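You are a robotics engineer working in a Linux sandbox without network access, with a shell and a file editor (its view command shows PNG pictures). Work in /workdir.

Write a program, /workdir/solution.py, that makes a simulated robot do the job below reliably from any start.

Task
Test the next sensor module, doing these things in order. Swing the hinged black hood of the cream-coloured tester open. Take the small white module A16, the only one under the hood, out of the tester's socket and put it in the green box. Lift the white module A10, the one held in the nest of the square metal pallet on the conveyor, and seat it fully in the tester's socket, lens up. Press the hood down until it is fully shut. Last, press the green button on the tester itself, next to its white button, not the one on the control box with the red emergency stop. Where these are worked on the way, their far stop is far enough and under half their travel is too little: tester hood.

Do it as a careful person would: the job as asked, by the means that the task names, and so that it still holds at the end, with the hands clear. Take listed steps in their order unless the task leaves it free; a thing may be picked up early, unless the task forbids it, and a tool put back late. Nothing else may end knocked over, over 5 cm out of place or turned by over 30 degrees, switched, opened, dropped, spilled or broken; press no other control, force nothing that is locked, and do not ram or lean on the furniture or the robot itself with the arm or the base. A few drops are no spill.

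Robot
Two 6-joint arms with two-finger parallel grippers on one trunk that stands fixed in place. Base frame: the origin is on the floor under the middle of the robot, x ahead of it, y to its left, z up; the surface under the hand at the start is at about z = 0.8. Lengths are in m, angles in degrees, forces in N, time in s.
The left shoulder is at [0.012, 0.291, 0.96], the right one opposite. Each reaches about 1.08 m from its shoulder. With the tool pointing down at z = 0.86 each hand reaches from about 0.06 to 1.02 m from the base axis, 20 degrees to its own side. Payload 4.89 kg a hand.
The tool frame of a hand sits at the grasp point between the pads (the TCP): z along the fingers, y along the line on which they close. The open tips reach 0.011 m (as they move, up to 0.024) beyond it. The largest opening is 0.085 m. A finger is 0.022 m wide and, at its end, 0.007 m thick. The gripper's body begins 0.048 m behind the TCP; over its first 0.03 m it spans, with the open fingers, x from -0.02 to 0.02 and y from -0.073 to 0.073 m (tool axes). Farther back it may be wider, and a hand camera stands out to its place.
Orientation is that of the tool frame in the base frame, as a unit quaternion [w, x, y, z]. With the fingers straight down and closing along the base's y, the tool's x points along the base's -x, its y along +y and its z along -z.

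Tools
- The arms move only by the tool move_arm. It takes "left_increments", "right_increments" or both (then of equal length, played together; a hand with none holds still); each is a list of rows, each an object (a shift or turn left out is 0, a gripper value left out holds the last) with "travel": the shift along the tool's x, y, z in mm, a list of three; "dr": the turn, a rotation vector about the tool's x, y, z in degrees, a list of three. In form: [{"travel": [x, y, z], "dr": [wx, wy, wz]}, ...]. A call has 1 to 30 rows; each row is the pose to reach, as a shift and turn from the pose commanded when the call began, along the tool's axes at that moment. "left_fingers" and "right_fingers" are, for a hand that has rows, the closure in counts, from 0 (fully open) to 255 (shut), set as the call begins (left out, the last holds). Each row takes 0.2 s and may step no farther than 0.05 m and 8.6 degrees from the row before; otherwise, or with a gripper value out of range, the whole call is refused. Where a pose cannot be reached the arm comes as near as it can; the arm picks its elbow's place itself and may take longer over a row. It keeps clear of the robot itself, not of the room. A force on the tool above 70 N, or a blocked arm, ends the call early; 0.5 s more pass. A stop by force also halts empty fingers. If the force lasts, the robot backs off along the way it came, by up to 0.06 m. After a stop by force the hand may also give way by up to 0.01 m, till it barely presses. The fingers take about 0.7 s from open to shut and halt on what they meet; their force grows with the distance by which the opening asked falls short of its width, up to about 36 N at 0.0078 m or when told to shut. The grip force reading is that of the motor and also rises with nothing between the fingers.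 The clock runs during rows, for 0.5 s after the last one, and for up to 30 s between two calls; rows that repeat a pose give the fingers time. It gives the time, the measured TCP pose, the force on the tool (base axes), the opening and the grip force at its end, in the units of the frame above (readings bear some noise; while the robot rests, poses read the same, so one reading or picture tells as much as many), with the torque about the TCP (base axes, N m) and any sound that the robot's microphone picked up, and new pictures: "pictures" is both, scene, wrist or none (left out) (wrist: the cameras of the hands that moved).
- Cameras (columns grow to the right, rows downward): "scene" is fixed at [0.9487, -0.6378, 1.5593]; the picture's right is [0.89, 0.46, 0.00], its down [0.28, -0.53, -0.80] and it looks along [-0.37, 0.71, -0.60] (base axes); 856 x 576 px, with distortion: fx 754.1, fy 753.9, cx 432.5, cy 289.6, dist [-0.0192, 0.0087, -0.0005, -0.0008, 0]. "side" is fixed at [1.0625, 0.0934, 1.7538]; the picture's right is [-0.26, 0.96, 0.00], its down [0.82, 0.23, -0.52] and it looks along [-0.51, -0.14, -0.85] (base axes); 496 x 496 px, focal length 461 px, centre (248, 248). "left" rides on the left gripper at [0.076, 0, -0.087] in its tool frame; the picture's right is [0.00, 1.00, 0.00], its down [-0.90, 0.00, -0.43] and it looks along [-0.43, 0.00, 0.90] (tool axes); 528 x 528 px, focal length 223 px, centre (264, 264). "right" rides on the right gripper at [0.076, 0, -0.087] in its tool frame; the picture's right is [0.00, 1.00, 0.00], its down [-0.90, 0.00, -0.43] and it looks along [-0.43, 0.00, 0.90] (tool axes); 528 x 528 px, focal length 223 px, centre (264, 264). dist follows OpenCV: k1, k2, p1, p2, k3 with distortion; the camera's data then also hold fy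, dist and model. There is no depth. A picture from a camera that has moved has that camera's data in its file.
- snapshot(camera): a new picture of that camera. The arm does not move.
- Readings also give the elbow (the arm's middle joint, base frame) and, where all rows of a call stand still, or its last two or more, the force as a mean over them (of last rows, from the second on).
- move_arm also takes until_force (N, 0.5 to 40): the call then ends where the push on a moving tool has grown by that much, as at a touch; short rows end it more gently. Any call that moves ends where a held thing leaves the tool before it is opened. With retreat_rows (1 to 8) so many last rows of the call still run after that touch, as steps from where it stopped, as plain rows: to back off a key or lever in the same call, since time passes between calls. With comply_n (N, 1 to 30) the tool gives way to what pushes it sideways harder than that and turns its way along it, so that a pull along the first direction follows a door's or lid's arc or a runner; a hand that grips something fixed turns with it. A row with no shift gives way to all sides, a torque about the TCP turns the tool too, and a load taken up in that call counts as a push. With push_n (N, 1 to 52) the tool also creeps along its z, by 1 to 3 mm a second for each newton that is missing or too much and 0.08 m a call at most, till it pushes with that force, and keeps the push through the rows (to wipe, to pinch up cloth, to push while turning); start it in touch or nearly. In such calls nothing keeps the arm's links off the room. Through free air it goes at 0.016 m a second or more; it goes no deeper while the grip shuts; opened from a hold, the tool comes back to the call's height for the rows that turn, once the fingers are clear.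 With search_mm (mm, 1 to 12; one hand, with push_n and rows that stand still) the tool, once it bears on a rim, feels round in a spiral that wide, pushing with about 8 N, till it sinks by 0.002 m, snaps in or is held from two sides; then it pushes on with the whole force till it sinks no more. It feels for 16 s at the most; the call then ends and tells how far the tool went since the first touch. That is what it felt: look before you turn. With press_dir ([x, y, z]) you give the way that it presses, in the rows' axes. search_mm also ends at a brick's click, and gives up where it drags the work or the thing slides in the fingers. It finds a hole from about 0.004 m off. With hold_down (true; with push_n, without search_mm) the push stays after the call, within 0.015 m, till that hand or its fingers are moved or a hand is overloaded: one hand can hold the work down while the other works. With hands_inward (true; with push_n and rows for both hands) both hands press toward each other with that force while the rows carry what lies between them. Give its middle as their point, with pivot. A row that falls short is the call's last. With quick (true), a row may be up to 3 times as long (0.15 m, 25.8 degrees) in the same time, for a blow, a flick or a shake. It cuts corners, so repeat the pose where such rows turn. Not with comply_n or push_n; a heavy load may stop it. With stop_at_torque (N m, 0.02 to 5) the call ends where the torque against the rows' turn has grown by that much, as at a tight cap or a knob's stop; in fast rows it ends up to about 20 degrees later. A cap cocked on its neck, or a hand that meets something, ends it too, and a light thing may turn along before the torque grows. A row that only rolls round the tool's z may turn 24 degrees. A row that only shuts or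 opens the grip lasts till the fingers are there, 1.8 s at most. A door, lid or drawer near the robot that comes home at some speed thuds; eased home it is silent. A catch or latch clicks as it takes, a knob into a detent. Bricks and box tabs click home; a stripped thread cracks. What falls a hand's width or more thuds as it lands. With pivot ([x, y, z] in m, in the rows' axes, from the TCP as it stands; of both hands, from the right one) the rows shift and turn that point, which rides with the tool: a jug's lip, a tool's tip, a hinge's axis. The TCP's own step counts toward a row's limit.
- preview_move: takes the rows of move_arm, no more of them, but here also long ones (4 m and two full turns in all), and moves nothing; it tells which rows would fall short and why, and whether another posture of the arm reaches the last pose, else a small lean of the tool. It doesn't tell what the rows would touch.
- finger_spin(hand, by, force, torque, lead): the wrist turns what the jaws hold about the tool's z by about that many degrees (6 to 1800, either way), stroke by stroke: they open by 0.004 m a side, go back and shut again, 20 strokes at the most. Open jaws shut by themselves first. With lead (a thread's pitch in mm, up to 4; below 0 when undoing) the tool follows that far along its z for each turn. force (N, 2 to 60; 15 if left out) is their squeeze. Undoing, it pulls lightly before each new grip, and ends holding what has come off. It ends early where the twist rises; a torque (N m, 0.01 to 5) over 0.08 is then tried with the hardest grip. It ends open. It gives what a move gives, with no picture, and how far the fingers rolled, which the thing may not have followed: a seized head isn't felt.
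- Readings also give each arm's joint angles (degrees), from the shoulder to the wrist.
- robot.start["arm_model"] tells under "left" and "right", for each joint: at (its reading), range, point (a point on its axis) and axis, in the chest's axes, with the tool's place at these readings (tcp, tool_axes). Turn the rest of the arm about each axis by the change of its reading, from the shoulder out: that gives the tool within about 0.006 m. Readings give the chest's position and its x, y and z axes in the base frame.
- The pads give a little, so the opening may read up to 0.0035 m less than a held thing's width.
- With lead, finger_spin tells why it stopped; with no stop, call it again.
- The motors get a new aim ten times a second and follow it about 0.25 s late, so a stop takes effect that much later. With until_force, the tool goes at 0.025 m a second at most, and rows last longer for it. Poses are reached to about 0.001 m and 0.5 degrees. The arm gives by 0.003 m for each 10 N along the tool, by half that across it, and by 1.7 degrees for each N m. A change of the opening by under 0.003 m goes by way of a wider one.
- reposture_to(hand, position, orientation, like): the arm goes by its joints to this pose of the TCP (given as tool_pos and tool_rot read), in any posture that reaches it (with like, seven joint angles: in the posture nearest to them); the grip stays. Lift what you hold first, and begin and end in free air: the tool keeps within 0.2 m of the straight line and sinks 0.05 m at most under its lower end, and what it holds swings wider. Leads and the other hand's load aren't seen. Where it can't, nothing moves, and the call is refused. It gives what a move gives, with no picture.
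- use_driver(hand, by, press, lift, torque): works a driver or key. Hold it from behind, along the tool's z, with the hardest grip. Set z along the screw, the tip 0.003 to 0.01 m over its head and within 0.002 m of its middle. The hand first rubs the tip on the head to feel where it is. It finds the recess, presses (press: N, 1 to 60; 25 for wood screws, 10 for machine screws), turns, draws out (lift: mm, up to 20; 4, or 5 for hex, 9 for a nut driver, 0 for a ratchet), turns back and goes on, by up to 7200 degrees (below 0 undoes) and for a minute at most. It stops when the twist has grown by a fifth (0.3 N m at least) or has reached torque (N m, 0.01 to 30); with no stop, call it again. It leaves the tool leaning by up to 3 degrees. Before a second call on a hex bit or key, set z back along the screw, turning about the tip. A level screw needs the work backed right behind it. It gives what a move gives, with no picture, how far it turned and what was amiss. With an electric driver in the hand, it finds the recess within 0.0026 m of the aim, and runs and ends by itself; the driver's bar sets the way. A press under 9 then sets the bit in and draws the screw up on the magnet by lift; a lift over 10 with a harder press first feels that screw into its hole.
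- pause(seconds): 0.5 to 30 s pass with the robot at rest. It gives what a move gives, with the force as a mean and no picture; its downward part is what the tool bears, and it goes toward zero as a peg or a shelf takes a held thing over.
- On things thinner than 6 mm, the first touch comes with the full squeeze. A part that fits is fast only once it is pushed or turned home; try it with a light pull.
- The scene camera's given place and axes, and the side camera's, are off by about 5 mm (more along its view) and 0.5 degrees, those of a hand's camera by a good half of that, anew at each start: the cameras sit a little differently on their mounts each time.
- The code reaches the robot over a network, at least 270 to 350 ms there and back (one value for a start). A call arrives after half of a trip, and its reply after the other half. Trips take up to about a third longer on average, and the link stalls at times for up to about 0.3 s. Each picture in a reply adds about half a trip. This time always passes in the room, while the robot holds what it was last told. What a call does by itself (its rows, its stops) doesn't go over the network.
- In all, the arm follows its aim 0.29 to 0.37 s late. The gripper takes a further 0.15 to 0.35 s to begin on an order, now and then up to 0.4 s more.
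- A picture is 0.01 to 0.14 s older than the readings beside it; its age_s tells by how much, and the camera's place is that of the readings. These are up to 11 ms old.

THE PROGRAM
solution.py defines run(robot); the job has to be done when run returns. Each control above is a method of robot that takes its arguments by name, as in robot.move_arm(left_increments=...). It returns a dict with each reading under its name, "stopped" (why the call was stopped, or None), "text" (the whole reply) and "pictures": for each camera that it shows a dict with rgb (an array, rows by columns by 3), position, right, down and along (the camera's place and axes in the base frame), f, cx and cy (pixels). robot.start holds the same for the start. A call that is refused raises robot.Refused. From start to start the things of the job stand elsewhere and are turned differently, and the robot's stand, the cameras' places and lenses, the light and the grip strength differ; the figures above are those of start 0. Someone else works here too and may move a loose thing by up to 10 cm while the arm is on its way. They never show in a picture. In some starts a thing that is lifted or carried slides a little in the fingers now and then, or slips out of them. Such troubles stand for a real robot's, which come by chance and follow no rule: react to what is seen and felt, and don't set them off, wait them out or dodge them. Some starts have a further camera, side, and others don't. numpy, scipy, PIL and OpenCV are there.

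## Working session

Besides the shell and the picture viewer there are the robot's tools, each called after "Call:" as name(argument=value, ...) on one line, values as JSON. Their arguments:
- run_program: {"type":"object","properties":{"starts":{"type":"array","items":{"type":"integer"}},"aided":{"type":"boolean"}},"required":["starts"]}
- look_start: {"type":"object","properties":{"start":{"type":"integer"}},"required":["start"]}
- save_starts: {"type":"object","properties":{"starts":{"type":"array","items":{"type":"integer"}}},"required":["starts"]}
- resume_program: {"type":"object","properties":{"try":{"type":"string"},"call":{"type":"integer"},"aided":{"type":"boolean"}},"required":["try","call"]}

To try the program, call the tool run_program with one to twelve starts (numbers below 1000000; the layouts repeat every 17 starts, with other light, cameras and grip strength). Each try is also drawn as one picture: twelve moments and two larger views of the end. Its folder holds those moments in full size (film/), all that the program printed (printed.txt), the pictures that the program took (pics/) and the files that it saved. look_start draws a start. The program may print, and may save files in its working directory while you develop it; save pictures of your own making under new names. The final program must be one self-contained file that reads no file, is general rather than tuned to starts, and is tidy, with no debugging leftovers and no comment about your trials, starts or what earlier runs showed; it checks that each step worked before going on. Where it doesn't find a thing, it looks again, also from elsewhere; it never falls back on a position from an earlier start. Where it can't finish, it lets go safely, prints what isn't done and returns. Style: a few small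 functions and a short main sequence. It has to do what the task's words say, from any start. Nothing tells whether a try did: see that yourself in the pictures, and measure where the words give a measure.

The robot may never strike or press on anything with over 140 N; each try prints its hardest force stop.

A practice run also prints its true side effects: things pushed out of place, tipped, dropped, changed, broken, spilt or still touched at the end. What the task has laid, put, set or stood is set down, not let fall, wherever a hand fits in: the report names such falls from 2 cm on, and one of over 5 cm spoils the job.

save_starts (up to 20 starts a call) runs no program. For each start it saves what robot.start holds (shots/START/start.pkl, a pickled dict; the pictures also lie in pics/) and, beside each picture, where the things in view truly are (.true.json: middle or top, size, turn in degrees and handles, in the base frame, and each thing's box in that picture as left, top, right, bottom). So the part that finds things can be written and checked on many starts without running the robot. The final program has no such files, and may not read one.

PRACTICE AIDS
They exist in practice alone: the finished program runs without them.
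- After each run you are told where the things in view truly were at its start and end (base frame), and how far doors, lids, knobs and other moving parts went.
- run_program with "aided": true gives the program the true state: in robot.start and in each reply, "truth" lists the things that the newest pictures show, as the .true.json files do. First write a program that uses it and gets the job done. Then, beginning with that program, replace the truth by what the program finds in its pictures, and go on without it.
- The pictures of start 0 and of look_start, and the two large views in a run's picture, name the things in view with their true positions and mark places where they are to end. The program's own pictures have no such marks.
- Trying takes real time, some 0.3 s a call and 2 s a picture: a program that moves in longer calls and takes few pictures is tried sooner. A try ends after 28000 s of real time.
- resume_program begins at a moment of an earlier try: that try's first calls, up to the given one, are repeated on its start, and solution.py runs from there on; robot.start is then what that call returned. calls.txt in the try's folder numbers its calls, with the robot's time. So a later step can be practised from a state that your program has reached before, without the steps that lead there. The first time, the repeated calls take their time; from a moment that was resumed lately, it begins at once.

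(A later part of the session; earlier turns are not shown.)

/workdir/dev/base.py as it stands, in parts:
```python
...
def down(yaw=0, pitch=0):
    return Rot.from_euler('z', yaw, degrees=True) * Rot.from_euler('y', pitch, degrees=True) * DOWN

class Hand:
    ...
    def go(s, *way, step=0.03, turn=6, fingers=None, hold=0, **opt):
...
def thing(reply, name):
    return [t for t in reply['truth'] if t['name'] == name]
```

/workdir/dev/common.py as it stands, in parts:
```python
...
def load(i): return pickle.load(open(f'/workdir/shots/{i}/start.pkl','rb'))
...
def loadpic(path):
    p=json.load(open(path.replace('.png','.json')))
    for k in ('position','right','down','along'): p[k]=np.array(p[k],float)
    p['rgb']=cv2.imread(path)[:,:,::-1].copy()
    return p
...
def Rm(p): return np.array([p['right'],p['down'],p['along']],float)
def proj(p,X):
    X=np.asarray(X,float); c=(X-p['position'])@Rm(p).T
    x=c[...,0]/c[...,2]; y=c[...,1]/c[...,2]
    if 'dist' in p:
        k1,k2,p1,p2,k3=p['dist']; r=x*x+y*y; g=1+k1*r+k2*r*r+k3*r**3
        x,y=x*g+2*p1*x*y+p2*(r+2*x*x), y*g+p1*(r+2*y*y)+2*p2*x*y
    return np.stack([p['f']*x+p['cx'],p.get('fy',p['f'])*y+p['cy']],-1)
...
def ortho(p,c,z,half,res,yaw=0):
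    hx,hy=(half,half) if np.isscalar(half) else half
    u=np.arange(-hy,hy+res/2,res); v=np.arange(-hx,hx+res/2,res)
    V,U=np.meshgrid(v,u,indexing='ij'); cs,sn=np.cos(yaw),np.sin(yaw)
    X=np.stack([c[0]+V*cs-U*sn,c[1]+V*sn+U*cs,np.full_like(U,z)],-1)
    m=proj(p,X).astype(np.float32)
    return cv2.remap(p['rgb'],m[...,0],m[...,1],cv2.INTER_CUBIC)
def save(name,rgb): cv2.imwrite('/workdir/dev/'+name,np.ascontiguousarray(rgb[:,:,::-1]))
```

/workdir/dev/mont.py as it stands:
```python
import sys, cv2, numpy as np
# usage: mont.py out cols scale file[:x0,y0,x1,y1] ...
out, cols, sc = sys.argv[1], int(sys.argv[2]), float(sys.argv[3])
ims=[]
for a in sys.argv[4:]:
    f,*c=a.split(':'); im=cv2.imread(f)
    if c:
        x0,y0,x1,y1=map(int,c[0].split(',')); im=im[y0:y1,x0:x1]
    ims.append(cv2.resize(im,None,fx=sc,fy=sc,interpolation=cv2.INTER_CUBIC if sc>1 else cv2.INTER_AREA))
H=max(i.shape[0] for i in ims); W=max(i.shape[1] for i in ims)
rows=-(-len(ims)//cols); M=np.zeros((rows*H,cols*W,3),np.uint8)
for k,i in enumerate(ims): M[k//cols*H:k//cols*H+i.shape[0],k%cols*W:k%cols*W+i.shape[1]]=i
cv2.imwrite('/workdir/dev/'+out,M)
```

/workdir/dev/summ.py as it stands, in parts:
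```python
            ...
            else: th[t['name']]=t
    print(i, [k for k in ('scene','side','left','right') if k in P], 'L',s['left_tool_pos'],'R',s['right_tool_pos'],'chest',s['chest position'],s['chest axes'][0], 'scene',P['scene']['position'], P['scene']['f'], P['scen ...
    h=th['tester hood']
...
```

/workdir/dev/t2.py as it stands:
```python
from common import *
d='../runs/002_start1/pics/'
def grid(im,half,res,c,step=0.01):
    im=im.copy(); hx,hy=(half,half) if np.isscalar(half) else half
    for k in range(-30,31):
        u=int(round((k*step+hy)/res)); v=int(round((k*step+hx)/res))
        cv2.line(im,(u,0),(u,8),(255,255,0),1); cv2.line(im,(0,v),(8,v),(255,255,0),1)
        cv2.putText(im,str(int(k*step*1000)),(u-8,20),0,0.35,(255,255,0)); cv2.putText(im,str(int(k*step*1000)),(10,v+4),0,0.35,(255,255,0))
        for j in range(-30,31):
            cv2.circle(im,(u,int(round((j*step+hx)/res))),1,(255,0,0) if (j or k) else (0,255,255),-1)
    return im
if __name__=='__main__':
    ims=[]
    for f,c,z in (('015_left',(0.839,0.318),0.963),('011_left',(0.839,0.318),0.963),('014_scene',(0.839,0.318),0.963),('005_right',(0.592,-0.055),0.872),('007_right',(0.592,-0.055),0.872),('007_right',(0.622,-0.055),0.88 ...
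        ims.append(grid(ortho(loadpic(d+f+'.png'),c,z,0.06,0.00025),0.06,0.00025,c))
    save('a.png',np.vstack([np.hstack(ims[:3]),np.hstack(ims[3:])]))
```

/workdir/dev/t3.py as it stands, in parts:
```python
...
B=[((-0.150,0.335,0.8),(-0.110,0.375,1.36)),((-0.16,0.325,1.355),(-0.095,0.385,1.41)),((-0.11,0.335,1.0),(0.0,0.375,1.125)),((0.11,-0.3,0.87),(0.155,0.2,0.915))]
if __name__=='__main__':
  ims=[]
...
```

```bash
cd /workdir/runs/004_start0; head -30 printed.txt | cut -c1-330 | sed 's/rerr \[[^]]*\]//; s/the commanded pose now.*//'; ls pics/*.png | xargs -n1 basename | tr '\n' ' '
```

```text
t=39.5 right aim [ 0.672 -0.105  0.895] at [ 0.6713 -0.1039  0.8949]  F [-0.3, -0.1, -0.1] T [0.01, -0.07, 0.03] open 0.0442 0.0 None []
t=43.8 right aim [ 0.672 -0.105  0.862] at [ 0.6726 -0.1061  0.8683]  F [0.8, 1.2, -1.2] T [0.02, -0.02, 0.02] open 0.0444 0.3 stopped in row 16 (right hand): the force on the tool changed by as much as was asked; 
t=45.3 right aim [ 0.672  -0.105   0.8698] at [ 0.672  -0.1055  0.8707]  F [-0.3, -0.5, 0.6] T [0.02, 0.02, -0.01] open 0.0439 0.0 None []
t=47.7 right aim [ 0.672  -0.105   0.8698] at [ 0.6722 -0.1051  0.8695]  F [0.9, -1.1, 0.3] T [0.74, -0.1, 0.53] open 0.0412 35.1 None []
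t=49.7 right aim [ 0.672  -0.105   0.8998] at [ 0.6724 -0.1052  0.8697]  F [16.3, 6.5, -60.7] T [-0.23, -0.55, -0.04] open 0.0406 33.7 None []
   mods [([0.672, -0.105, 0.858], -90.0, 0), ([0.889, 0.268, 0.963], -90.0, 0)]
t=51.0 right aim [ 0.472 -0.075  0.93 ] at [ 0.6713 -0.1049  0.8732]  F [-0.3, 0.2, -0.3] T [0.03, -0.03, 0.01] open 0.0339 26.4 stopped in row 2 (right hand): the force on the tool passed its limit at 78 N (the readings are from after the stop); the commanded pose is now the measured one []
   mods [([0.671, -0.105, 0.86], -90.0, 10), ([0.889, 0.268, 0.963], -90.0, 0)]
{'name': 'green pass box', 'centre': [0.39, -0.015, 0.817], 'size': [0.084, 0.115, 0.034], 'yaw': -10.0, 'tilt': 0, 'foot_top_z': [0.8, 0.834]}
t=54.4 right aim [ 0.39  -0.015  0.9  ] at [ 0.392  -0.0146  0.8965]  F [-0.4, -0.3, 1.0] T [0.01, 0.01, -0.02] open 0.0339 34.6 None []
   mods [([0.402, -0.016, 0.888], -102.0, 58), ([0.889, 0.268, 0.963], -90.0, 0)]
t=59.0 right aim [ 0.39  -0.015  0.82 ] at [ 0.3877 -0.0135  0.8292]  F [-0.1, 0.9, 1.4] T [0.01, -0.02, -0.02] open 0.0339 35.1 stopped in row 17 (right hand): the force on the tool changed by as much as was asked; 
   mods [([0.397, -0.015, 0.821], -102.0, 57), ([0.889, 0.268, 0.963], -90.0, 0)]
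t=61.4 right aim [ 0.3877 -0.0135  0.8292] at [ 0.387  -0.0139  0.8291]  F [0.4, 0.2, -0.3] T [0.0, -0.01, 0.0] open 0.0461 0.1 None []
   mods [([0.388, -0.014, 0.815], -102.0, 90), ([0.889, 0.268, 0.963], -90.0, 0)]
t=63.3 right aim [ 0.39  -0.015  0.92 ] at [ 0.3904 -0.0156  0.9193]  F [-0.6, -0.1, 0.5] T [0.01, -0.02, 0.01] open 0.0461 0.0 None []
   mods [([0.388, -0.014, 0.815], -102.0, 90), ([0.889, 0.268, 0.963], -90.0, 0)]
t=66.3 right aim [ 0.622 -0.105  0.95 ] at [ 0.6223 -0.1061  0.9509]  F [0.0, -0.3, 0.6] T [-0.02, -0.01, 0.02] open 0.0461 0.0 None []
t=68.2 right aim [ 0.672 -0.105  0.91 ] at [ 0.6723 -0.1047  0.91  ]  F [-0.3, 0.0, 0.9] T [0.01, 0.0, 0.02] open 0.0461 0.2 None []
t=71.9 right aim [ 0.552 -0.385  1.05 ] at [ 0.5533 -0.3862  1.0503]  F [0.0, -0.8, 0.8] T [-0.01, 0.0, -0.01] open 0.0461 0.1 None []
t=78.7 left aim [0.889 0.268 1.03 ] at [0.8893 0.2676 1.0298]  F [-0.2, 0.3, -0.3] T [0.04, -0.03, 0.02] open 0.0852 0.0 None []
t=81.1 left aim [0.889 0.268 1.   ] at [0.8887 0.268  1.0005]  F [0.5, -0.1, 0.3] T [-0.02, 0.0, 0.02] open 0.044 0.1 None []
t=85.9 left aim [0.889 0.268 0.962] at [0.8889 0.2676 0.971 ]  F [-0.3, 1.2, -0.1] T [0.04, 0.0, -0.05] open 0.0444 0.4 stopped in row 18 (left hand): the force on the tool changed by as much as was asked; 
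t=87.2 left aim [0.889  0.268  0.9748] at [0.8888 0.2687 0.9749]  F [0.1, 0.3, 0.3] T [0.0, 0.02, -0.02] open 0.0437 0.0 None []
t=89.0 left aim [0.889  0.268  0.9748] at [0.8899 0.2681 0.9758]  F [-0.1, 0.4, 2.7] T [0.02, 0.05, 0.05] open 0.0341 35.4 None []
   mods [([0.388, -0.014, 0.815], -102.0, 90), ([0.889, 0.268, 0.963], -90.0, 0)]
t=91.6 left aim [0.889 0.268 1.03 ] at [0.8885 0.2672 1.0293]  F [-0.3, 0.7, 0.3] T [0.04, 0.0, 0.01] open 0.0341 35.6 None []
   mods [([0.388, -0.014, 0.815], -102.0, 90), ([0.888, 0.267, 1.016], -90.0, 0)]
t=97.0 left aim [0.412 0.415 0.95 ] at [0.4124 0.4161 0.9496]  F [-0.6, -0.2, -0.2] T [0.01, 0.0, 0.0] open 0.0341 35.9 None []
   mods [([0.388, -0.014, 0.815], -102.0, 90), ([0.412, 0.416, 0.936], -90.0, 0)]
022_side.png 023_right.png 024_right.png 027_right.png 028_right.png 030_right.png 031_right.png 032_right.png 034_right.png 035_right.png 036_right.png 038_right.png 039_right.png 041_left.png 043_left.png 044_left.png 047_left.png 048_left.png 050_left.png 052_left.png 053_left.png 053_scene.png 054_left.png 054_scene.png 055_left.png 056_left.png 057_left.png 059_left.png 060_scene.png 
```

```bash
cd /workdir/runs/004_start0/pics; python3 ../../../dev/mont.py a.png 4 3 038_right.png:198,230,330,362 023_right.png:198,240,330,372 030_right.png:198,240,330,372 034_right.png:198,240,330,372 043_left.png:198,230,330,362 048_left.png:198,240,330,372 052_left.png:198,240,330,372 053_left.png:198,240,330,372 054_left.png:198,240,330,372 055_left.png:198,240,330,372 056_left.png:198,240,330,372 059_left.png:198,230,330,362
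```

```text
(no output)
```

View /workdir/dev/a.png

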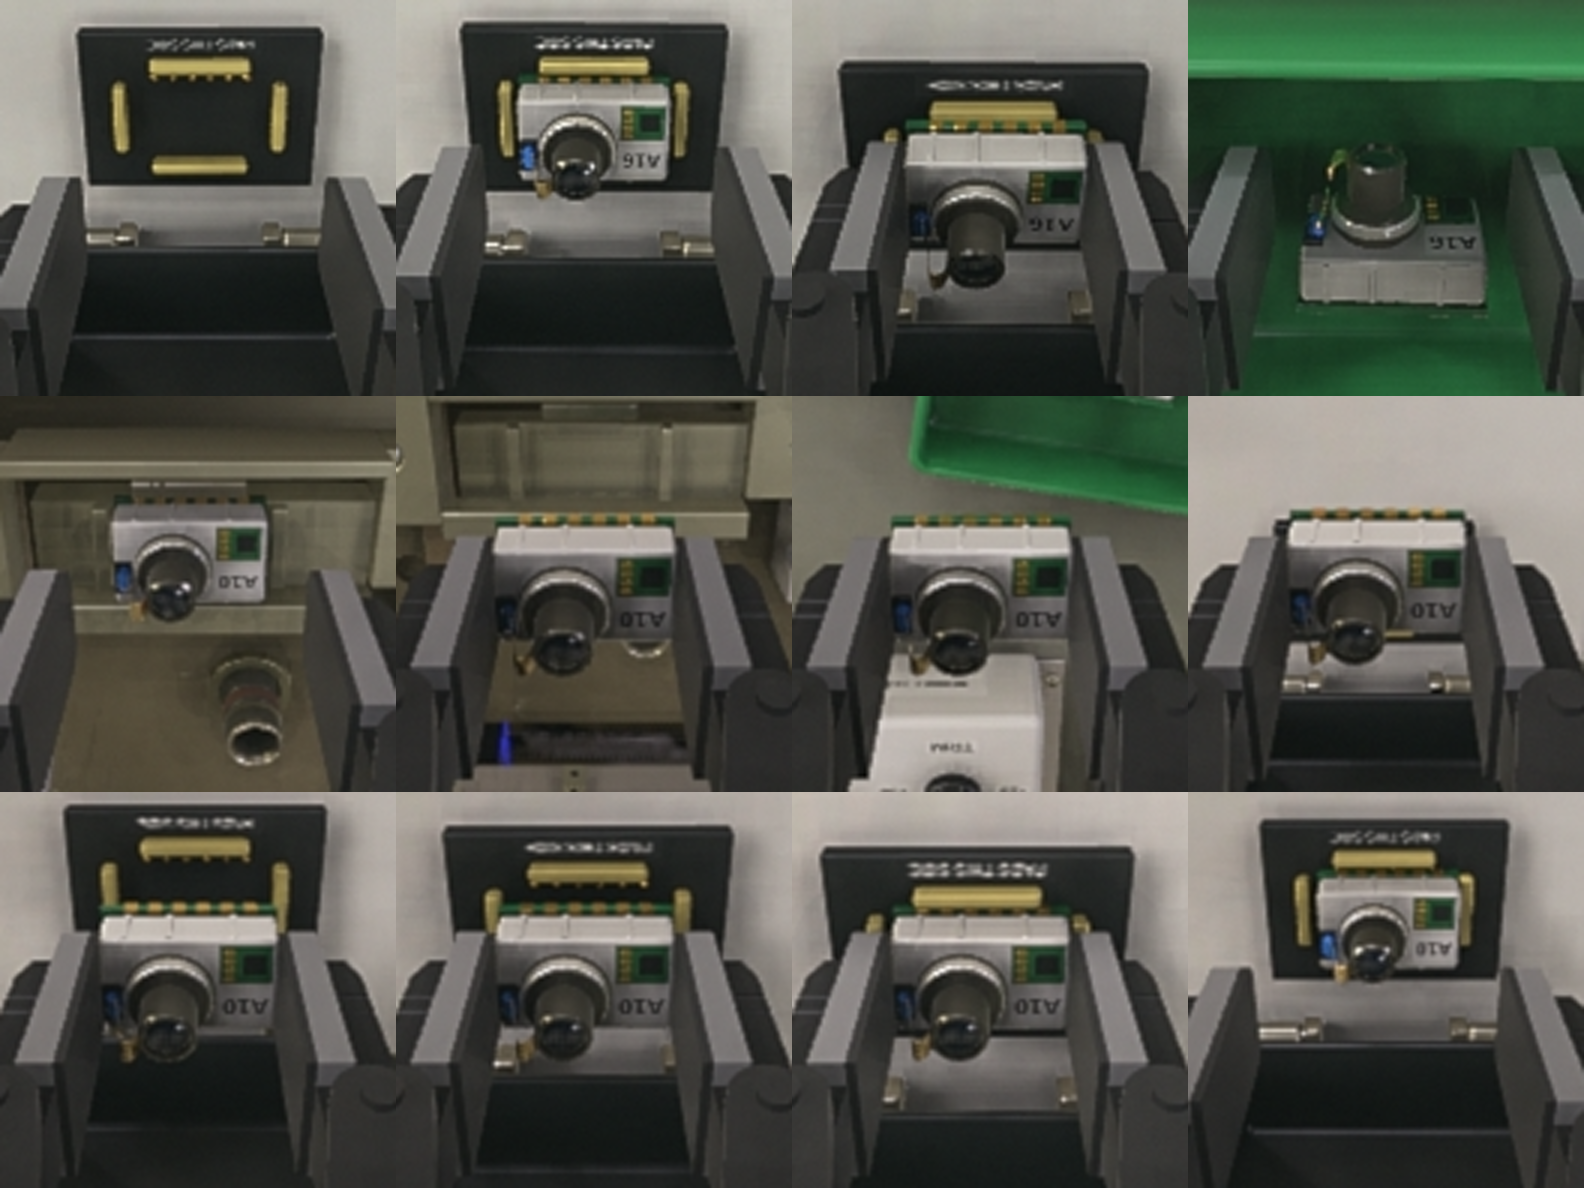

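```bash
cd /workdir; tail -2 runs/004_start0/calls.txt; cat > dev/e4.py <<'E'
def counts(w): return 255 * (1 - w / 0.0852)
def hood(r): print('   hood', [t['now'] for t in thing(r, 'tester hood')], [t['now'] for t in thing(r, 'test button')], [l for l in r['text'].split('\n') if not l.startswith(('left', 'right', 'chest', 'clock', 'truth'))][:5], [k for k in r if not k.startswith(('left', 'right', 'chest'))])
def run(robot):
    S = np.array([0.672, -0.105, 0.844]); S0 = S * [1, 1, 0]
    L, R = Hand(robot, 'left'), Hand(robot, 'right')
    R.go((S0 + [-0.05, -0.05, 1.0], down(0)), (S0 + [0, 0, 0.95], down(0)), fingers=counts(0.0385), pictures='wrist')
    R.go((S0 + [0, 0, 0.89], down(0)))
    R.go((S0 + [0.001, 0.001, 0.88], down(0)))
    R.go((S0 + [0.001, 0.001, 0.862], down(0)), step=0.001, until_force=3, pictures='wrist')
    def bar(a, up=0.016):
        return S0 + [0.039, 0, 0.844] + Rot.from_euler('y', a, degrees=True).apply([-0.098, 0, 0.028]) - H.apply([0, 0, up])
    H = Rot.from_euler('y', -15, degrees=True) * down(90)
    R.go((S0 + [0, 0, 0.99], down(0)), (bar(105, 0.05), H), fingers=counts(0.02), pictures='wrist')
    R.go((bar(105, 0.04), H))
    R.go((bar(105, 0.017), H), step=0.005, until_force=8, pictures='wrist')
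    R.go((bar(105, 0.017), H), fingers=255, hold=3, pictures='both')
    for a0, a1 in ((105, 60), (60, 20), (20, 10), (10, 5), (5, 2), (2, 0), (0, -2)):
        R.go(*[(bar(a, 0.017), H) for a in np.linspace(a0, a1, 2 + (a0 - a1) // 4)[1:]], pictures='wrist'); hood(R.last)
    R.go((R.pos, H), fingers=counts(0.018), hold=3, pictures='wrist'); hood(R.last)
    R.go((bar(0, 0.06), H), pictures='wrist'); hood(R.last)
    R.go((S0 + [-0.025, 0, 0.93], down(0)), fingers=255, pictures='wrist'); hood(R.last)
    R.go((S0 + [-0.025, 0, 0.90], down(0)), step=0.002, until_force=15, pictures='wrist'); hood(R.last)
    R.go((S0 + [-0.025, 0, 0.94], down(0)), (S0 + [-0.13, -0.05, 0.93], down(0)), pictures='wrist'); hood(R.last)
    R.go((S0 + [-0.13, -0.05, 0.885], down(0)), pictures='wrist'); hood(R.last)
    R.go((S0 + [-0.13, -0.05, 0.86], down(0)), step=0.002, until_force=10, pictures='wrist'); hood(R.last)
    R.go((S0 + [-0.13, -0.05, 0.90], down(0)), (S0 + [-0.08, -0.02, 0.94], down(0)), pictures='wrist'); hood(R.last)
    for k in range(3):
        robot.pause(seconds=1); hood(robot.snapshot(camera='right'))
E
cat dev/base.py dev/e4.py > solution.py
```

```text
43 114.4 s move_arm
44 119.6 s move_arm
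```

Call:
resume_program(try="004_start0", call=44, aided=true)

```text
start 0: the program ran to its end; ended at 186 s after 29 calls; force stops 1, the hardest at 78 N; side effects: none; picture: runs/005_start0/film.png
truly, at the start (base frame, m): tester hood middle [0.668, -0.105, 0.868], turned to -0.0 degrees (shut 0.0, open 105.0); green pass box middle [0.39, -0.015, 0.817], turned -10.0 degrees; sensor module middle [0.889, 0.268, 0.963], turned -90.0 degrees; tester socket top [0.672, -0.105, 0.844], turned -90.0 degrees; test button middle [0.542, -0.155, 0.843], slid to -0.0 (shut 0.0, open 0.003); emergency stop button middle [0.56, -0.372, 0.881], slid to 0.0 (shut 0.0, open 0.007); feed button middle [0.544, -0.305, 0.855], slid to -0.0 (shut 0.0, open 0.003); return button middle [0.544, -0.252, 0.855], slid to -0.0 (shut 0.0, open 0.003); nest switch middle [0.595, -0.25, 0.861], turned to 0.0 degrees (shut 0.0, open 90.0); main switch middle [0.65, -0.372, 0.862], turned to 90.0 degrees (shut 0.0, open 90.0); store button middle [0.542, -0.122, 0.843], slid to -0.0 (shut 0.0, open 0.003); sensor module middle [0.567, 0.131, 0.819], turned -89.0 degrees; sensor module middle [0.568, 0.077, 0.819], turned -89.0 degrees; sensor module middle [0.569, 0.023, 0.819], turned -89.0 degrees; trim dial middle [0.55, -0.068, 0.849], turned to 0.0 degrees (shut -90.0, open 90.0); sensor module middle [0.621, 0.133, 0.819], turned -89.0 degrees
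truly, at the end (base frame, m): tester hood middle [0.668, -0.105, 0.868], turned to -0.0 degrees (shut 0.0, open 105.0); sensor module middle [0.383, -0.013, 0.813], turned -100.0 degrees; green pass box middle [0.39, -0.015, 0.817], turned -10.0 degrees; sensor module middle [0.672, -0.104, 0.858], turned -90.0 degrees; tester socket top [0.672, -0.105, 0.844], turned -90.0 degrees; test button middle [0.542, -0.155, 0.843], slid to -0.0 (shut 0.0, open 0.003); store button middle [0.542, -0.122, 0.843], slid to -0.0 (shut 0.0, open 0.003); trim dial middle [0.55, -0.068, 0.849], turned to 0.3 degrees (shut -90.0, open 90.0); nest switch middle [0.595, -0.25, 0.861], turned to 0.0 degrees (shut 0.0, open 90.0); return button middle [0.544, -0.252, 0.855], slid to -0.0 (shut 0.0, open 0.003); sensor module middle [0.569, 0.023, 0.819], turned -89.0 degrees; feed button middle [0.544, -0.305, 0.855], slid to -0.0 (shut 0.0, open 0.003); sensor module middle [0.568, 0.077, 0.819], turned -89.0 degrees; black module tray middle [0.595, 0.078, 0.807], turned -89.0 degrees; emergency stop button middle [0.56, -0.372, 0.881], slid to 0.0 (shut 0.0, open 0.007); main switch middle [0.65, -0.372, 0.862], turned to 90.0 degrees (shut 0.0, open 90.0)
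truly, parts that move: tester hood turns from 0 (shut) to 105 (open) degrees: -0 at the start, -0 to 105 on the way, -0 at the end; test button slides from 0 (shut) to 3 (open) mm: -0 at the start, -0 to 2.3 on the way, -0 at the end; emergency stop button slides from 0 (shut) to 7 (open) mm: 0 at the start, 0 to 0 on the way, 0 at the end; feed button slides from 0 (shut) to 3 (open) mm: -0 at the start, -0 to -0 on the way, -0 at the end; return button slides from 0 (shut) to 3 (open) mm: -0 at the start, -0 to -0 on the way, -0 at the end; nest switch turns from 0 (shut) to 90 (open) degrees: 0 at the start, 0 to 0 on the way, 0 at the end; main switch turns from 0 (shut) to 90 (open) degrees: 90 at the start, 90 to 90 on the way, 90 at the end; store button slides from 0 (shut) to 3 (open) mm: -0 at the start, -0 to -0 on the way, -0 at the end
t 78 N'] ['stopped', 'text', 'clock', 'stops so far', 'truth', 'pictures']
t=168.9 right aim [ 0.647 -0.105  0.9  ] at [ 0.6466 -0.1051  0.9063] rerr [ 0.11 -0.   -0.11] F [-0.1, -0.8, 0.2] T [0.0, 0.03, 0.01] open 0.0 25.3 stopped in row 16 (right hand): the force on the tool changed by as much as was asked; the commanded pose now lies on the row's line, as far along as the tool got []
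   hood [-0.0] [-0.0] ['stops so far: 1, the hardest at 78 N', "stopped in row 16 (right hand): the force on the tool changed by as much as was asked; the commanded pose now lies on the row's line, as far along as the tool got"] ['stopped', 'text', 'clock', 'stops so far', 'stopped in row 16 (right hand)', 'truth', 'pictures']
t=171.3 right aim [ 0.542 -0.155  0.93 ] at [ 0.5414 -0.1567  0.9312] rerr [ 0.23 -0.11  0.34] F [0.0, -0.2, -0.5] T [0.0, 0.0, -0.02] open 0.0 26.7 None []
   hood [-0.0] [-0.0] ['stops so far: 1, the hardest at 78 N'] ['stopped', 'text', 'clock', 'stops so far', 'truth', 'pictures']
t=172.9 right aim [ 0.542 -0.155  0.885] at [ 0.5414 -0.1553  0.8833] rerr [-0.11  0.46 -0.11] F [0.6, 0.2, 0.1] T [0.01, -0.01, 0.0] open 0.0 26.9 None []
   hood [-0.0] [-0.0] ['stops so far: 1, the hardest at 78 N'] ['stopped', 'text', 'clock', 'stops so far', 'truth', 'pictures']
t=176.4 right aim [ 0.542 -0.155  0.86 ] at [ 0.543  -0.1545  0.8687] rerr [ 0.23 -0.   -0.11] F [-0.1, 0.2, 2.5] T [0.01, -0.02, -0.02] open 0.0 26.1 stopped in row 12 (right hand): the force on the tool changed by as much as was asked; the commanded pose now lies on the row's line, as far along as the tool got []
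   hood [-0.0] [0.0023] ['heard: click', 'stops so far: 1, the hardest at 78 N', "stopped in row 12 (right hand): the force on the tool changed by as much as was asked; the commanded pose now lies on the row's line, as far along as the tool got"] ['stopped', 'text', 'clock', 'heard', 'stops so far', 'stopped in row 12 (right hand)', 'truth', 'pictures']
t=178.7 right aim [ 0.592 -0.125  0.94 ] at [ 0.5895 -0.1239  0.9391] rerr [-0.46 -0.11 -0.11] F [-0.1, -0.1, -0.7] T [-0.01, -0.01, -0.03] open 0.0 26.9 None []
   hood [-0.0] [-0.0] ['stops so far: 1, the hardest at 78 N'] ['stopped', 'text', 'clock', 'stops so far', 'truth', 'pictures']
   hood [-0.0] [-0.0] ['taken'] ['stopped', 'text', 'taken', 'truth', 'pictures']
   hood [-0.0] [-0.0] ['taken'] ['stopped', 'text', 'taken', 'truth', 'pictures']
   hood [-0.0] [-0.0] ['taken'] ['stopped', 'text', 'taken', 'truth', 'pictures']
```

```bash
cd /workdir/runs/005_start0; head -32 printed.txt | cut -c1-230 | sed "s/rerr \[[^]]*\]//; s/the commanded pose now.*//; s/'stops so far.*//; s/(right hand): the force.*//"; ls pics/*.png | xargs -n1 basename | tr '\n' ' '; cd pics; python3 ../../../dev/mont.py a.png 4 0.7 $(ls *_right.png | tail -13 | sed -n '1p;3p;4p;5p;7p;8p;10p;13p')
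```

```text
t=123.4 right aim [ 0.672 -0.105  0.95 ] at [ 0.673  -0.1052  0.9488]  F [0.2, -1.4, -0.4] T [0.02, 0.02, 0.01] open 0.0387 0.0 None []
t=125.0 right aim [ 0.672 -0.105  0.89 ] at [ 0.6715 -0.1061  0.89  ]  F [-0.1, 0.1, 0.1] T [-0.01, 0.02, -0.02] open 0.0387 0.0 None []
t=126.2 right aim [ 0.673 -0.104  0.88 ] at [ 0.6731 -0.1041  0.8797]  F [-0.4, -0.5, -0.6] T [-0.01, -0.02, 0.02] open 0.0387 0.1 None []
t=129.9 right aim [ 0.673 -0.104  0.862] at [ 0.6726 -0.1031  0.8705]  F [-0.2, -0.3, 1.4] T [-0.01, -0.02, 0.02] open 0.0387 0.2 stopped in row 14 
t=135.3 right aim [ 0.7505 -0.105   0.9797] at [ 0.7503 -0.1068  0.98  ]  F [-0.3, 0.2, -0.5] T [0.02, -0.01, -0.01] open 0.02 0.1 None []
t=136.7 right aim [ 0.7531 -0.105   0.9701] at [ 0.7524 -0.1048  0.9702]  F [0.8, 0.3, -0.3] T [0.01, -0.05, 0.0] open 0.02 0.1 None []
t=138.7 right aim [ 0.759  -0.105   0.9478] at [ 0.7589 -0.1041  0.9476]  F [0.0, 0.6, 0.1] T [0.01, 0.01, 0.01] open 0.02 0.1 None []
t=140.7 right aim [ 0.759  -0.105   0.9478] at [ 0.7591 -0.1049  0.9475]  F [-3.4, 0.9, 0.0] T [-0.01, 0.04, -0.11] open 0.0078 35.9 None []
t=144.5 right aim [ 0.6818 -0.105   0.9593] at [ 0.6826 -0.1049  0.9591]  F [1.6, 2.4, 0.3] T [-0.04, -0.18, 0.13] open 0.0078 35.8 None []
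   hood [60.4] [-0.0] [
t=147.9 right aim [ 0.6241 -0.105   0.9203] at [ 0.6245 -0.1048  0.9205]  F [2.5, 0.7, 0.3] T [-0.27, -0.2, 0.3] open 0.0078 35.9 None []
   hood [20.2] [-0.0] [
t=149.7 right aim [ 0.615 -0.105  0.905] at [ 0.6141 -0.1048  0.904 ]  F [5.8, 1.2, -1.0] T [-0.34, -0.24, 0.33] open 0.0078 35.8 None []
   hood [8.9] [-0.0] [
t=151.4 right aim [ 0.6114 -0.105   0.8969] at [ 0.6114 -0.1049  0.8978]  F [-0.9, 1.5, 2.2] T [-0.4, -0.2, 0.33] open 0.0078 35.6 None []
   hood [5.0] [-0.0] [
t=152.8 right aim [ 0.6096 -0.105   0.8918] at [ 0.6095 -0.1048  0.8913]  F [-1.5, -0.7, 0.4] T [-0.41, -0.13, 0.43] open 0.0078 35.9 None []
   hood [1.3] [-0.0] [
t=154.1 right aim [ 0.6086 -0.105   0.8884] at [ 0.6088 -0.1047  0.8889]  F [-1.9, 0.7, 2.5] T [-0.51, -0.14, 0.49] open 0.0085 35.7 None []
   hood [-0.0] [-0.0] ['heard: click', 
t=155.6 right aim [ 0.6077 -0.105   0.885 ] at [ 0.6087 -0.1047  0.8888]  F [2.3, 1.2, 8.9] T [-0.4, -0.14, 0.64] open 0.0085 35.5 None []
   hood [-0.0] [-0.0] [
t=158.2 right aim [ 0.6087 -0.1047  0.8888] at [ 0.6079 -0.1058  0.8846]  F [0.4, -0.4, 0.9] T [-0.04, 0.01, 0.01] open 0.0186 0.0 None []
   hood [-0.0] [-0.0] [
t=159.9 right aim [ 0.5975 -0.105   0.93  ] at [ 0.597  -0.1048  0.9304]  F [-0.6, -1.1, -0.2] T [-0.04, 0.03, 0.02] open 0.0186 0.0 None []
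   hood [-0.0] [-0.0] [
t=164.2 right aim [ 0.647 -0.105  0.93 ] at [ 0.6475 -0.1047  0.9301]  F [-0.2, -0.3, 0.5] T [-0.02, -0.01, -0.02] open 0.0 26.6 None []
   hood [-0.0] [-0.0] [
t=168.9 right aim [ 0.647 -0.105  0.9  ] at [ 0.6466 -0.1051  0.9063]  F [-0.1, -0.8, 0.2] T [0.0, 0.03, 0.01] open 0.0 25.3 stopped in row 16 
   hood [-0.0] [-0.0] [
t=171.3 right aim [ 0.542 -0.155  0.93 ] at [ 0.5414 -0.1567  0.9312]  F [0.0, -0.2, -0.5] T [0.0, 0.0, -0.02] open 0.0 26.7 None []
   hood [-0.0] [-0.0] [
063_scene.png 064_right.png 068_right.png 069_right.png 072_right.png 073_right.png 073_scene.png 074_right.png 075_right.png 076_right.png 078_right.png 079_right.png 080_right.png 081_right.png 082_right.png 084_right.png 085_right.png 086_right.png 088_right.png 089_right.png 090_right.png 091_right.png 094_right.png 096_right.png 098_right.png 
```

View /workdir/dev/a.png

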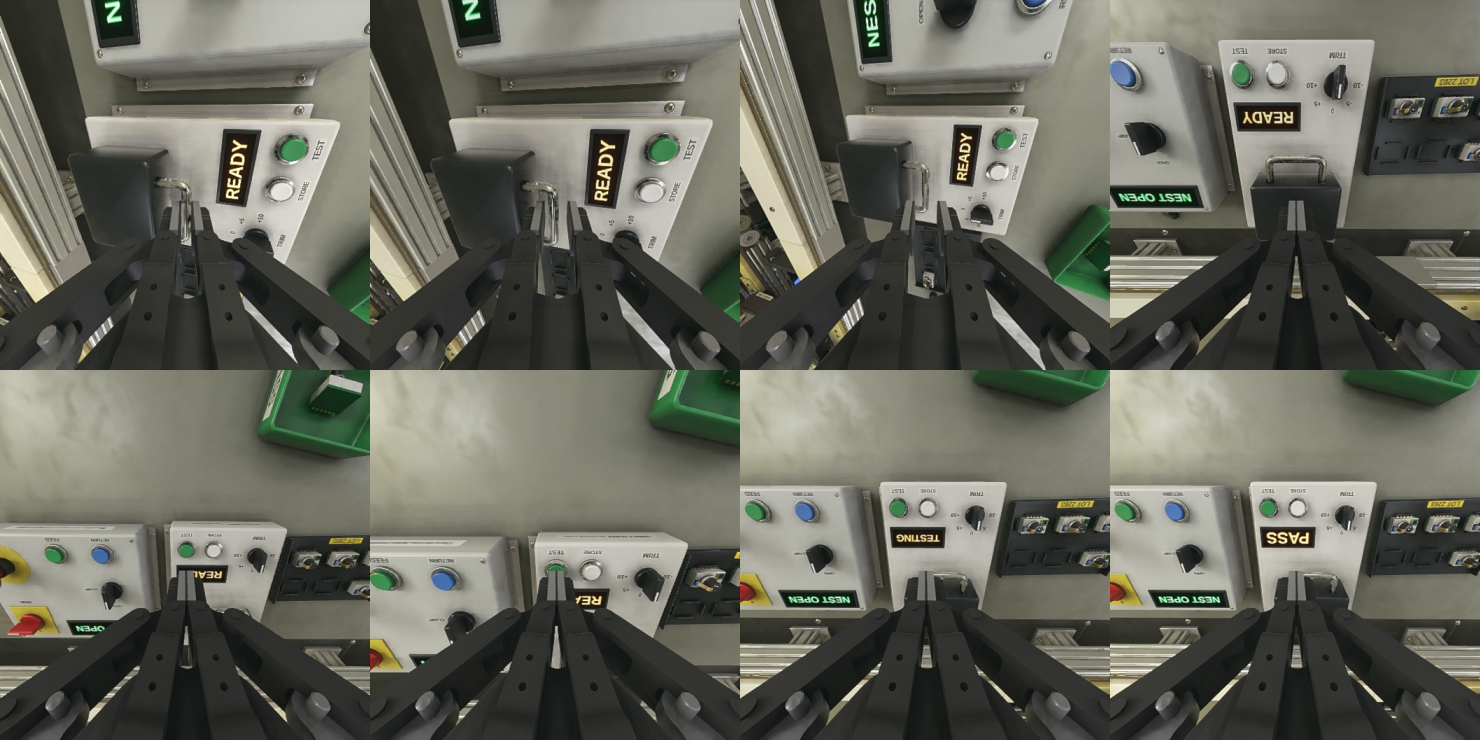

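```bash
cd /workdir/dev; cat > cal.py <<'E'
from common import *
from scipy.spatial.transform import Rotation as Rot
from scipy.optimize import minimize
def tip(w): return 0.011+np.sqrt(0.0571**2-(w/2-0.0049)**2)-0.043
def edges(w):
    z=tip(w); E=[]
    for s in (-1,1):
        a,b=s*w/2,s*(w/2+TH)
        E+=[((HW,a,z),(-HW,a,z)),((HW,a,z),(HW,b,z)),((HW,a,z),(HW,a,z-LN)),((HW,b,z),(HW,b,z-0.018)),((-HW,a,z),(-HW,a,z-0.025))]
    return np.array(E)
TH,HW,LN=0.007,0.011,0.035
def toolcam(p,pos,R):
    q=dict(p); q['position']=R.inv().apply(p['position']-pos)
    for k in ('right','down','along'): q[k]=R.inv().apply(p[k])
    return q
def sample(im,uv):
    uv=uv.astype(np.float32); s=uv.shape[:-1]
    from scipy.ndimage import map_coordinates
    return map_coordinates(im,[uv[...,1].ravel(),uv[...,0].ravel()],order=1,mode='nearest').reshape(s)
def calib(q,w):
    E=edges(w); P=[];N=[]
    for a,b in E:
        ua,ub=proj(q,a),proj(q,b); n=max(4,int(np.linalg.norm(ub-ua)/2)); d=(ub-ua)/np.linalg.norm(ub-ua)
        P+=[a+(b-a)*t for t in np.linspace(0.1,0.9,n)]; N+=[(-d[1],d[0])]*n
    P=np.array(P);N=np.array(N)
    g=np.log(cv2.GaussianBlur(q['rgb'].astype(np.float32).mean(2),(0,0),0.8)+20)
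    gy,gx=np.gradient(g)
    def score(D):
        uv=proj(q,P[None]-np.atleast_2d(D)[:,None])-0.5
        a,b=sample(gx,uv),sample(gy,uv)
        return np.sqrt(np.abs(a*N[:,0]+b*N[:,1])+0.002).mean(1)-np.sqrt(np.abs(a*N[:,1]-b*N[:,0])+0.002).mean(1)
    r=np.arange(-9,9.1,0.75)*1e-3
    D=np.stack(np.meshgrid(r,r,r),-1).reshape(-1,3)
    s=score(D); d=D[s.argmax()]
    o=minimize(lambda x:-score(x*1e-3)[0],d*1e3,method='Nelder-Mead',options=dict(initial_simplex=d*1e3+np.vstack([np.zeros(3),np.eye(3)*0.5]),xatol=0.02))
    far=np.linalg.norm(D-d,axis=1)>0.003
    return o.x*1e-3,-o.fun,s[far].max()
def rot(q): return Rot.from_quat([q[1],q[2],q[3],q[0]])
if __name__=='__main__':
    ims=[]
    for i in range(17):
        s=load(i); out=[]
        for h in ('left','right'):
            q=toolcam(s['pictures'][h],np.array(s[h+'_tool_pos']),rot(s[h+'_tool_rot']))
            d,sc,s2=calib(q,s[h+'_opening']); out+=[(d*1e3).round(1),round(sc,3),round(s2,3)]
            if i<2:
                im=cv2.resize(q['rgb'][280:400,130:400],None,fx=3,fy=3,interpolation=cv2.INTER_CUBIC)
                for a,b in edges(s[h+'_opening']): cv2.line(im,*[tuple(((proj(q,x-d)-[130,280])*3).astype(int).tolist()) for x in (a,b)],(255,0,0),1)
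                ims.append(im)
        print(i,*out)
    print(q['position'],q['right'],q['down'])
    save('a.png',np.vstack([np.hstack(ims[:2]),np.hstack(ims[2:])]))
E
time python3 cal.py
```

```text
0 [-3.5  1.7  4.1] 0.227 0.197 [-2.1 -2.4  5.9] 0.216 0.204
1 [-3.5 -4.2 11.7] 0.196 0.143 [ 1.2 -3.4 -0.7] 0.249 0.202
2 [-1.7  0.   6.7] 0.214 0.192 [-4.2  4.8  3. ] 0.237 0.203
3 [-1.8 -2.1 -0.9] 0.231 0.208 [-1.4  1.2  3.9] 0.236 0.222
4 [-1.4 -0.6 -0.6] 0.218 0.194 [-2.9 -1.7  4.4] 0.25 0.207
5 [-1.7  0.8 -2.1] 0.224 0.208 [ 1.2 -2.3  0.4] 0.234 0.181
6 [-2.8 -1.6  5.3] 0.217 0.181 [-2.6 -0.6  2.8] 0.228 0.214
7 [-2.9 -1.7  0.4] 0.238 0.204 [-3.4 -0.8 -1.6] 0.259 0.229
8 [-5.3  1.5  2.5] 0.204 0.193 [ 0.9  0.5 -4.4] 0.235 0.198
9 [-0.1  1.4  0.6] 0.252 0.224 [-0.9 -1.3  0.9] 0.253 0.213
10 [-0.7  0.8  6.2] 0.215 0.197 [-2.8  0.3 -2.6] 0.238 0.204
11 [ 2.1 -1.5 -3.1] 0.23 0.205 [-0.8  4.6  3.9] 0.191 0.18
12 [-1.1 -1.9 -1. ] 0.232 0.196 [-3.4 -2.5  2.6] 0.234 0.193
13 [2.3 1.8 9.7] 0.214 0.183 [-3.7  3.7  6.8] 0.238 0.142
14 [-0.7  1.3  1.9] 0.252 0.208 [-1.7  1.   1.1] 0.235 0.218
15 [-4.5 -0.2  7.4] 0.216 0.19 [-3.2  0.7  2.1] 0.233 0.203
16 [-4.2 -2.1  0.3] 0.214 0.184 [ 1.3 -4.6  3.2] 0.224 0.207
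[ 0.0759      0.0015276  -0.08620323] [-4.0000000e-04  9.9999980e-01 -1.0999998e-03] [-9.03200000e-01 -8.58599141e-04 -4.29299141e-01]
real	0m10.310s
user	0m8.530s
sys	0m1.602s
```

View /workdir/dev/a.png

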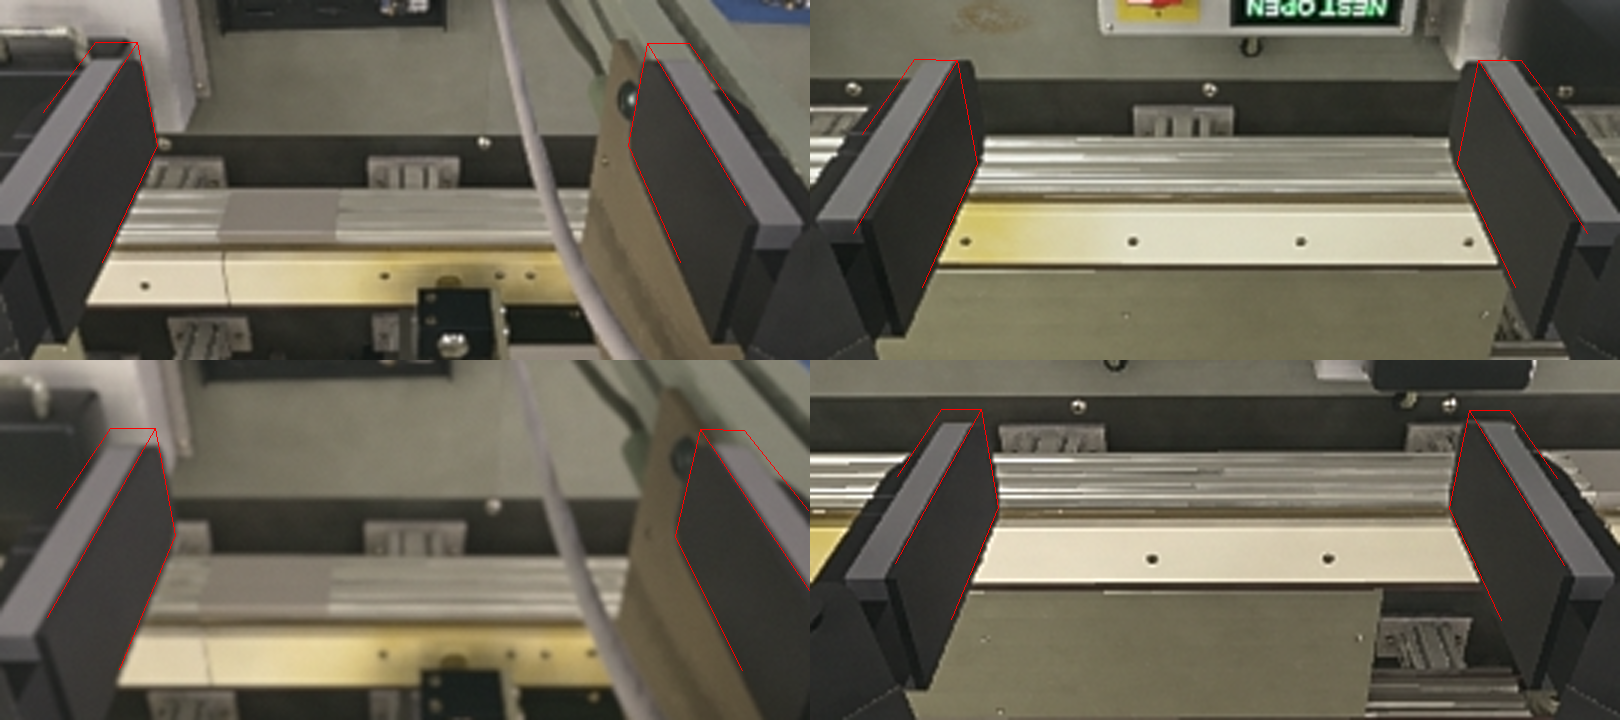

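```bash
cd /workdir/dev; cat > ba.py <<'E'
from common import *
from scipy.spatial.transform import Rotation as Rot
from scipy.optimize import least_squares
import itertools,sys
NOM=np.array([[0,1,0],[-0.9024,0,-0.4309],[-0.4309,0,0.9024]])
def corr(p,x):
    """x: translation (tool axes, mm), rotvec (camera axes, deg), df"""
    q=dict(p); C=Rm(p); T=C.T@NOM
    q['position']=p['position']+T@(np.array(x[:3])*1e-3)
    C2=Rot.from_rotvec(np.radians(x[3:6])).as_matrix().T@C
    q['right'],q['down'],q['along']=C2; q['f']=p['f']+(x[6] if len(x)>6 else 0)
    return q
def rays(p,uv):
    d=np.c_[(uv[:,0]+0.5-p['cx'])/p['f'],(uv[:,1]+0.5-p['cy'])/p['f'],np.ones(len(uv))]@Rm(p); return d/np.linalg.norm(d,axis=1)[:,None]
def ba(files,S,usef=False):
    P=[loadpic(f) for f in files]; sift=cv2.SIFT_create(contrastThreshold=0.02); F=[]
    res=0.0006; c=(S[0]-0.07,S[1]-0.02); half=(0.13,0.22)
    for p in P:
        o=ortho(p,c,0.84,half,res); k,d=sift.detectAndCompute(cv2.cvtColor(o,cv2.COLOR_RGB2GRAY),None)
        uv=np.array([q.pt for q in k]); X=np.c_[c[0]-half[0]+uv[:,1]*res,c[1]-half[1]+uv[:,0]*res,np.full(len(uv),0.84)]
        F.append((proj(p,X),d,X))
    M=[]
    for i,j in itertools.combinations(range(len(P)),2):
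        m=[a for a,b in cv2.BFMatcher().knnMatch(F[i][1],F[j][1],k=2) if a.distance<0.7*b.distance and np.linalg.norm(F[i][2][a.queryIdx]-F[j][2][a.trainIdx])<0.015]
        if len(m)>8 and np.linalg.norm(P[i]['position']-P[j]['position'])>0.02: M.append((i,j,F[i][0][[a.queryIdx for a in m]],F[j][0][[a.trainIdx for a in m]]))
    def r(x):
        Q=[corr(p,x) for p in P]; out=[]
        for i,j,a,b in M:
            da,db=rays(Q[i],a),rays(Q[j],b); t=Q[j]['position']-Q[i]['position']
            n=np.cross(da,t); e=(n*db).sum(1)/np.sqrt((n*n).sum(1)+(np.cross(db,t)**2).sum(1)); out.append(e*223)
        return np.concatenate(out)
    o=least_squares(r,np.zeros(7 if usef else 6),loss='cauchy',f_scale=0.3)
    e=r(o.x); cov=np.linalg.inv(o.jac.T@o.jac)*np.median(abs(e))**2*2.2
    print(len(e),'med',np.median(abs(e)).round(3),'was',np.median(abs(r(0*o.x))).round(3),o.x.round(2),np.sqrt(np.diag(cov)).round(2))
    return o.x
if __name__=='__main__':
  for uf in (False,True):
    ba(sorted(glob.glob('../runs/002_start1/pics/*_right.png')),(0.622,-0.055),uf)
    ba(sorted(glob.glob('../runs/003_start0/pics/*_right.png'))[:5]+sorted(glob.glob('../runs/005_start0/pics/*_right.png'))[-14:-2],(0.672,-0.105),uf)
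E
time python3 ba.py
```

```text
1024 med 0.124 was 0.808 [ 1.79 -1.8  -3.92  0.23 -0.29  0.35] [0.14 0.07 0.22 0.02 0.02 0.03]
6365 med 0.16 was 0.41 [-0.97 -1.08  0.98  0.24 -0.02 -0.22] [0.03 0.03 0.08 0.01 0.01 0.01]
1024 med 0.12 was 0.808 [ 1.89 -1.87 -4.2   0.25 -0.27  0.35  0.45] [0.14 0.07 0.24 0.02 0.02 0.03 0.17]
6365 med 0.159 was 0.41 [-1.07 -0.99  1.25  0.23 -0.05 -0.21 -0.46] [0.04 0.04 0.1  0.01 0.01 0.01 0.1 ]
real	0m7.787s
user	0m11.059s
sys	0m0.576s
```

```bash
cd /workdir/dev; cat > t4.py <<'E'
from ba import *
from t2 import grid
C0=[-0.97,-1.08,0.98,0.24,-0.02,-0.22]; C1=[1.79,-1.8,-3.92,0.23,-0.29,0.35]
def remap(p,X):
    m=(proj(p,X)-0.5).astype(np.float32); return cv2.remap(p['rgb'],m[...,0],m[...,1],cv2.INTER_CUBIC)
def plane(p,o,a,b,ha,hb,res):
    A,B=np.meshgrid(np.arange(-ha,ha+res/2,res),np.arange(-hb,hb+res/2,res),indexing='ij')
    return remap(p,np.array(o)+A[...,None]*np.array(a)+B[...,None]*np.array(b))
def intool(p):
    q=dict(p); q['position']=np.array([0.076,0,-0.087]); q['right'],q['down'],q['along']=NOM; return q
def gam(im): return (255*(im/255.)**0.7).astype(np.uint8)
if __name__=='__main__':
    ims=[]
    for f,c in (('003_start0/pics/018_right',C0),('002_start1/pics/003_right',C1),('004_start0/pics/032_right',C0),('003_start0/pics/003_right',C0)):
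        q=corr(intool(loadpic('../runs/'+f+'.png')),c)
        ims.append(grid(gam(plane(q,(0.011,0,0),(0,0,-1),(0,1,0),0.035,0.06,0.00015)),(0.035,0.06),0.00015,0))
    save('a.png',np.vstack([np.hstack(ims[:2]),np.hstack(ims[2:])]))
E
python3 t4.py
```

```text
(no output)
```

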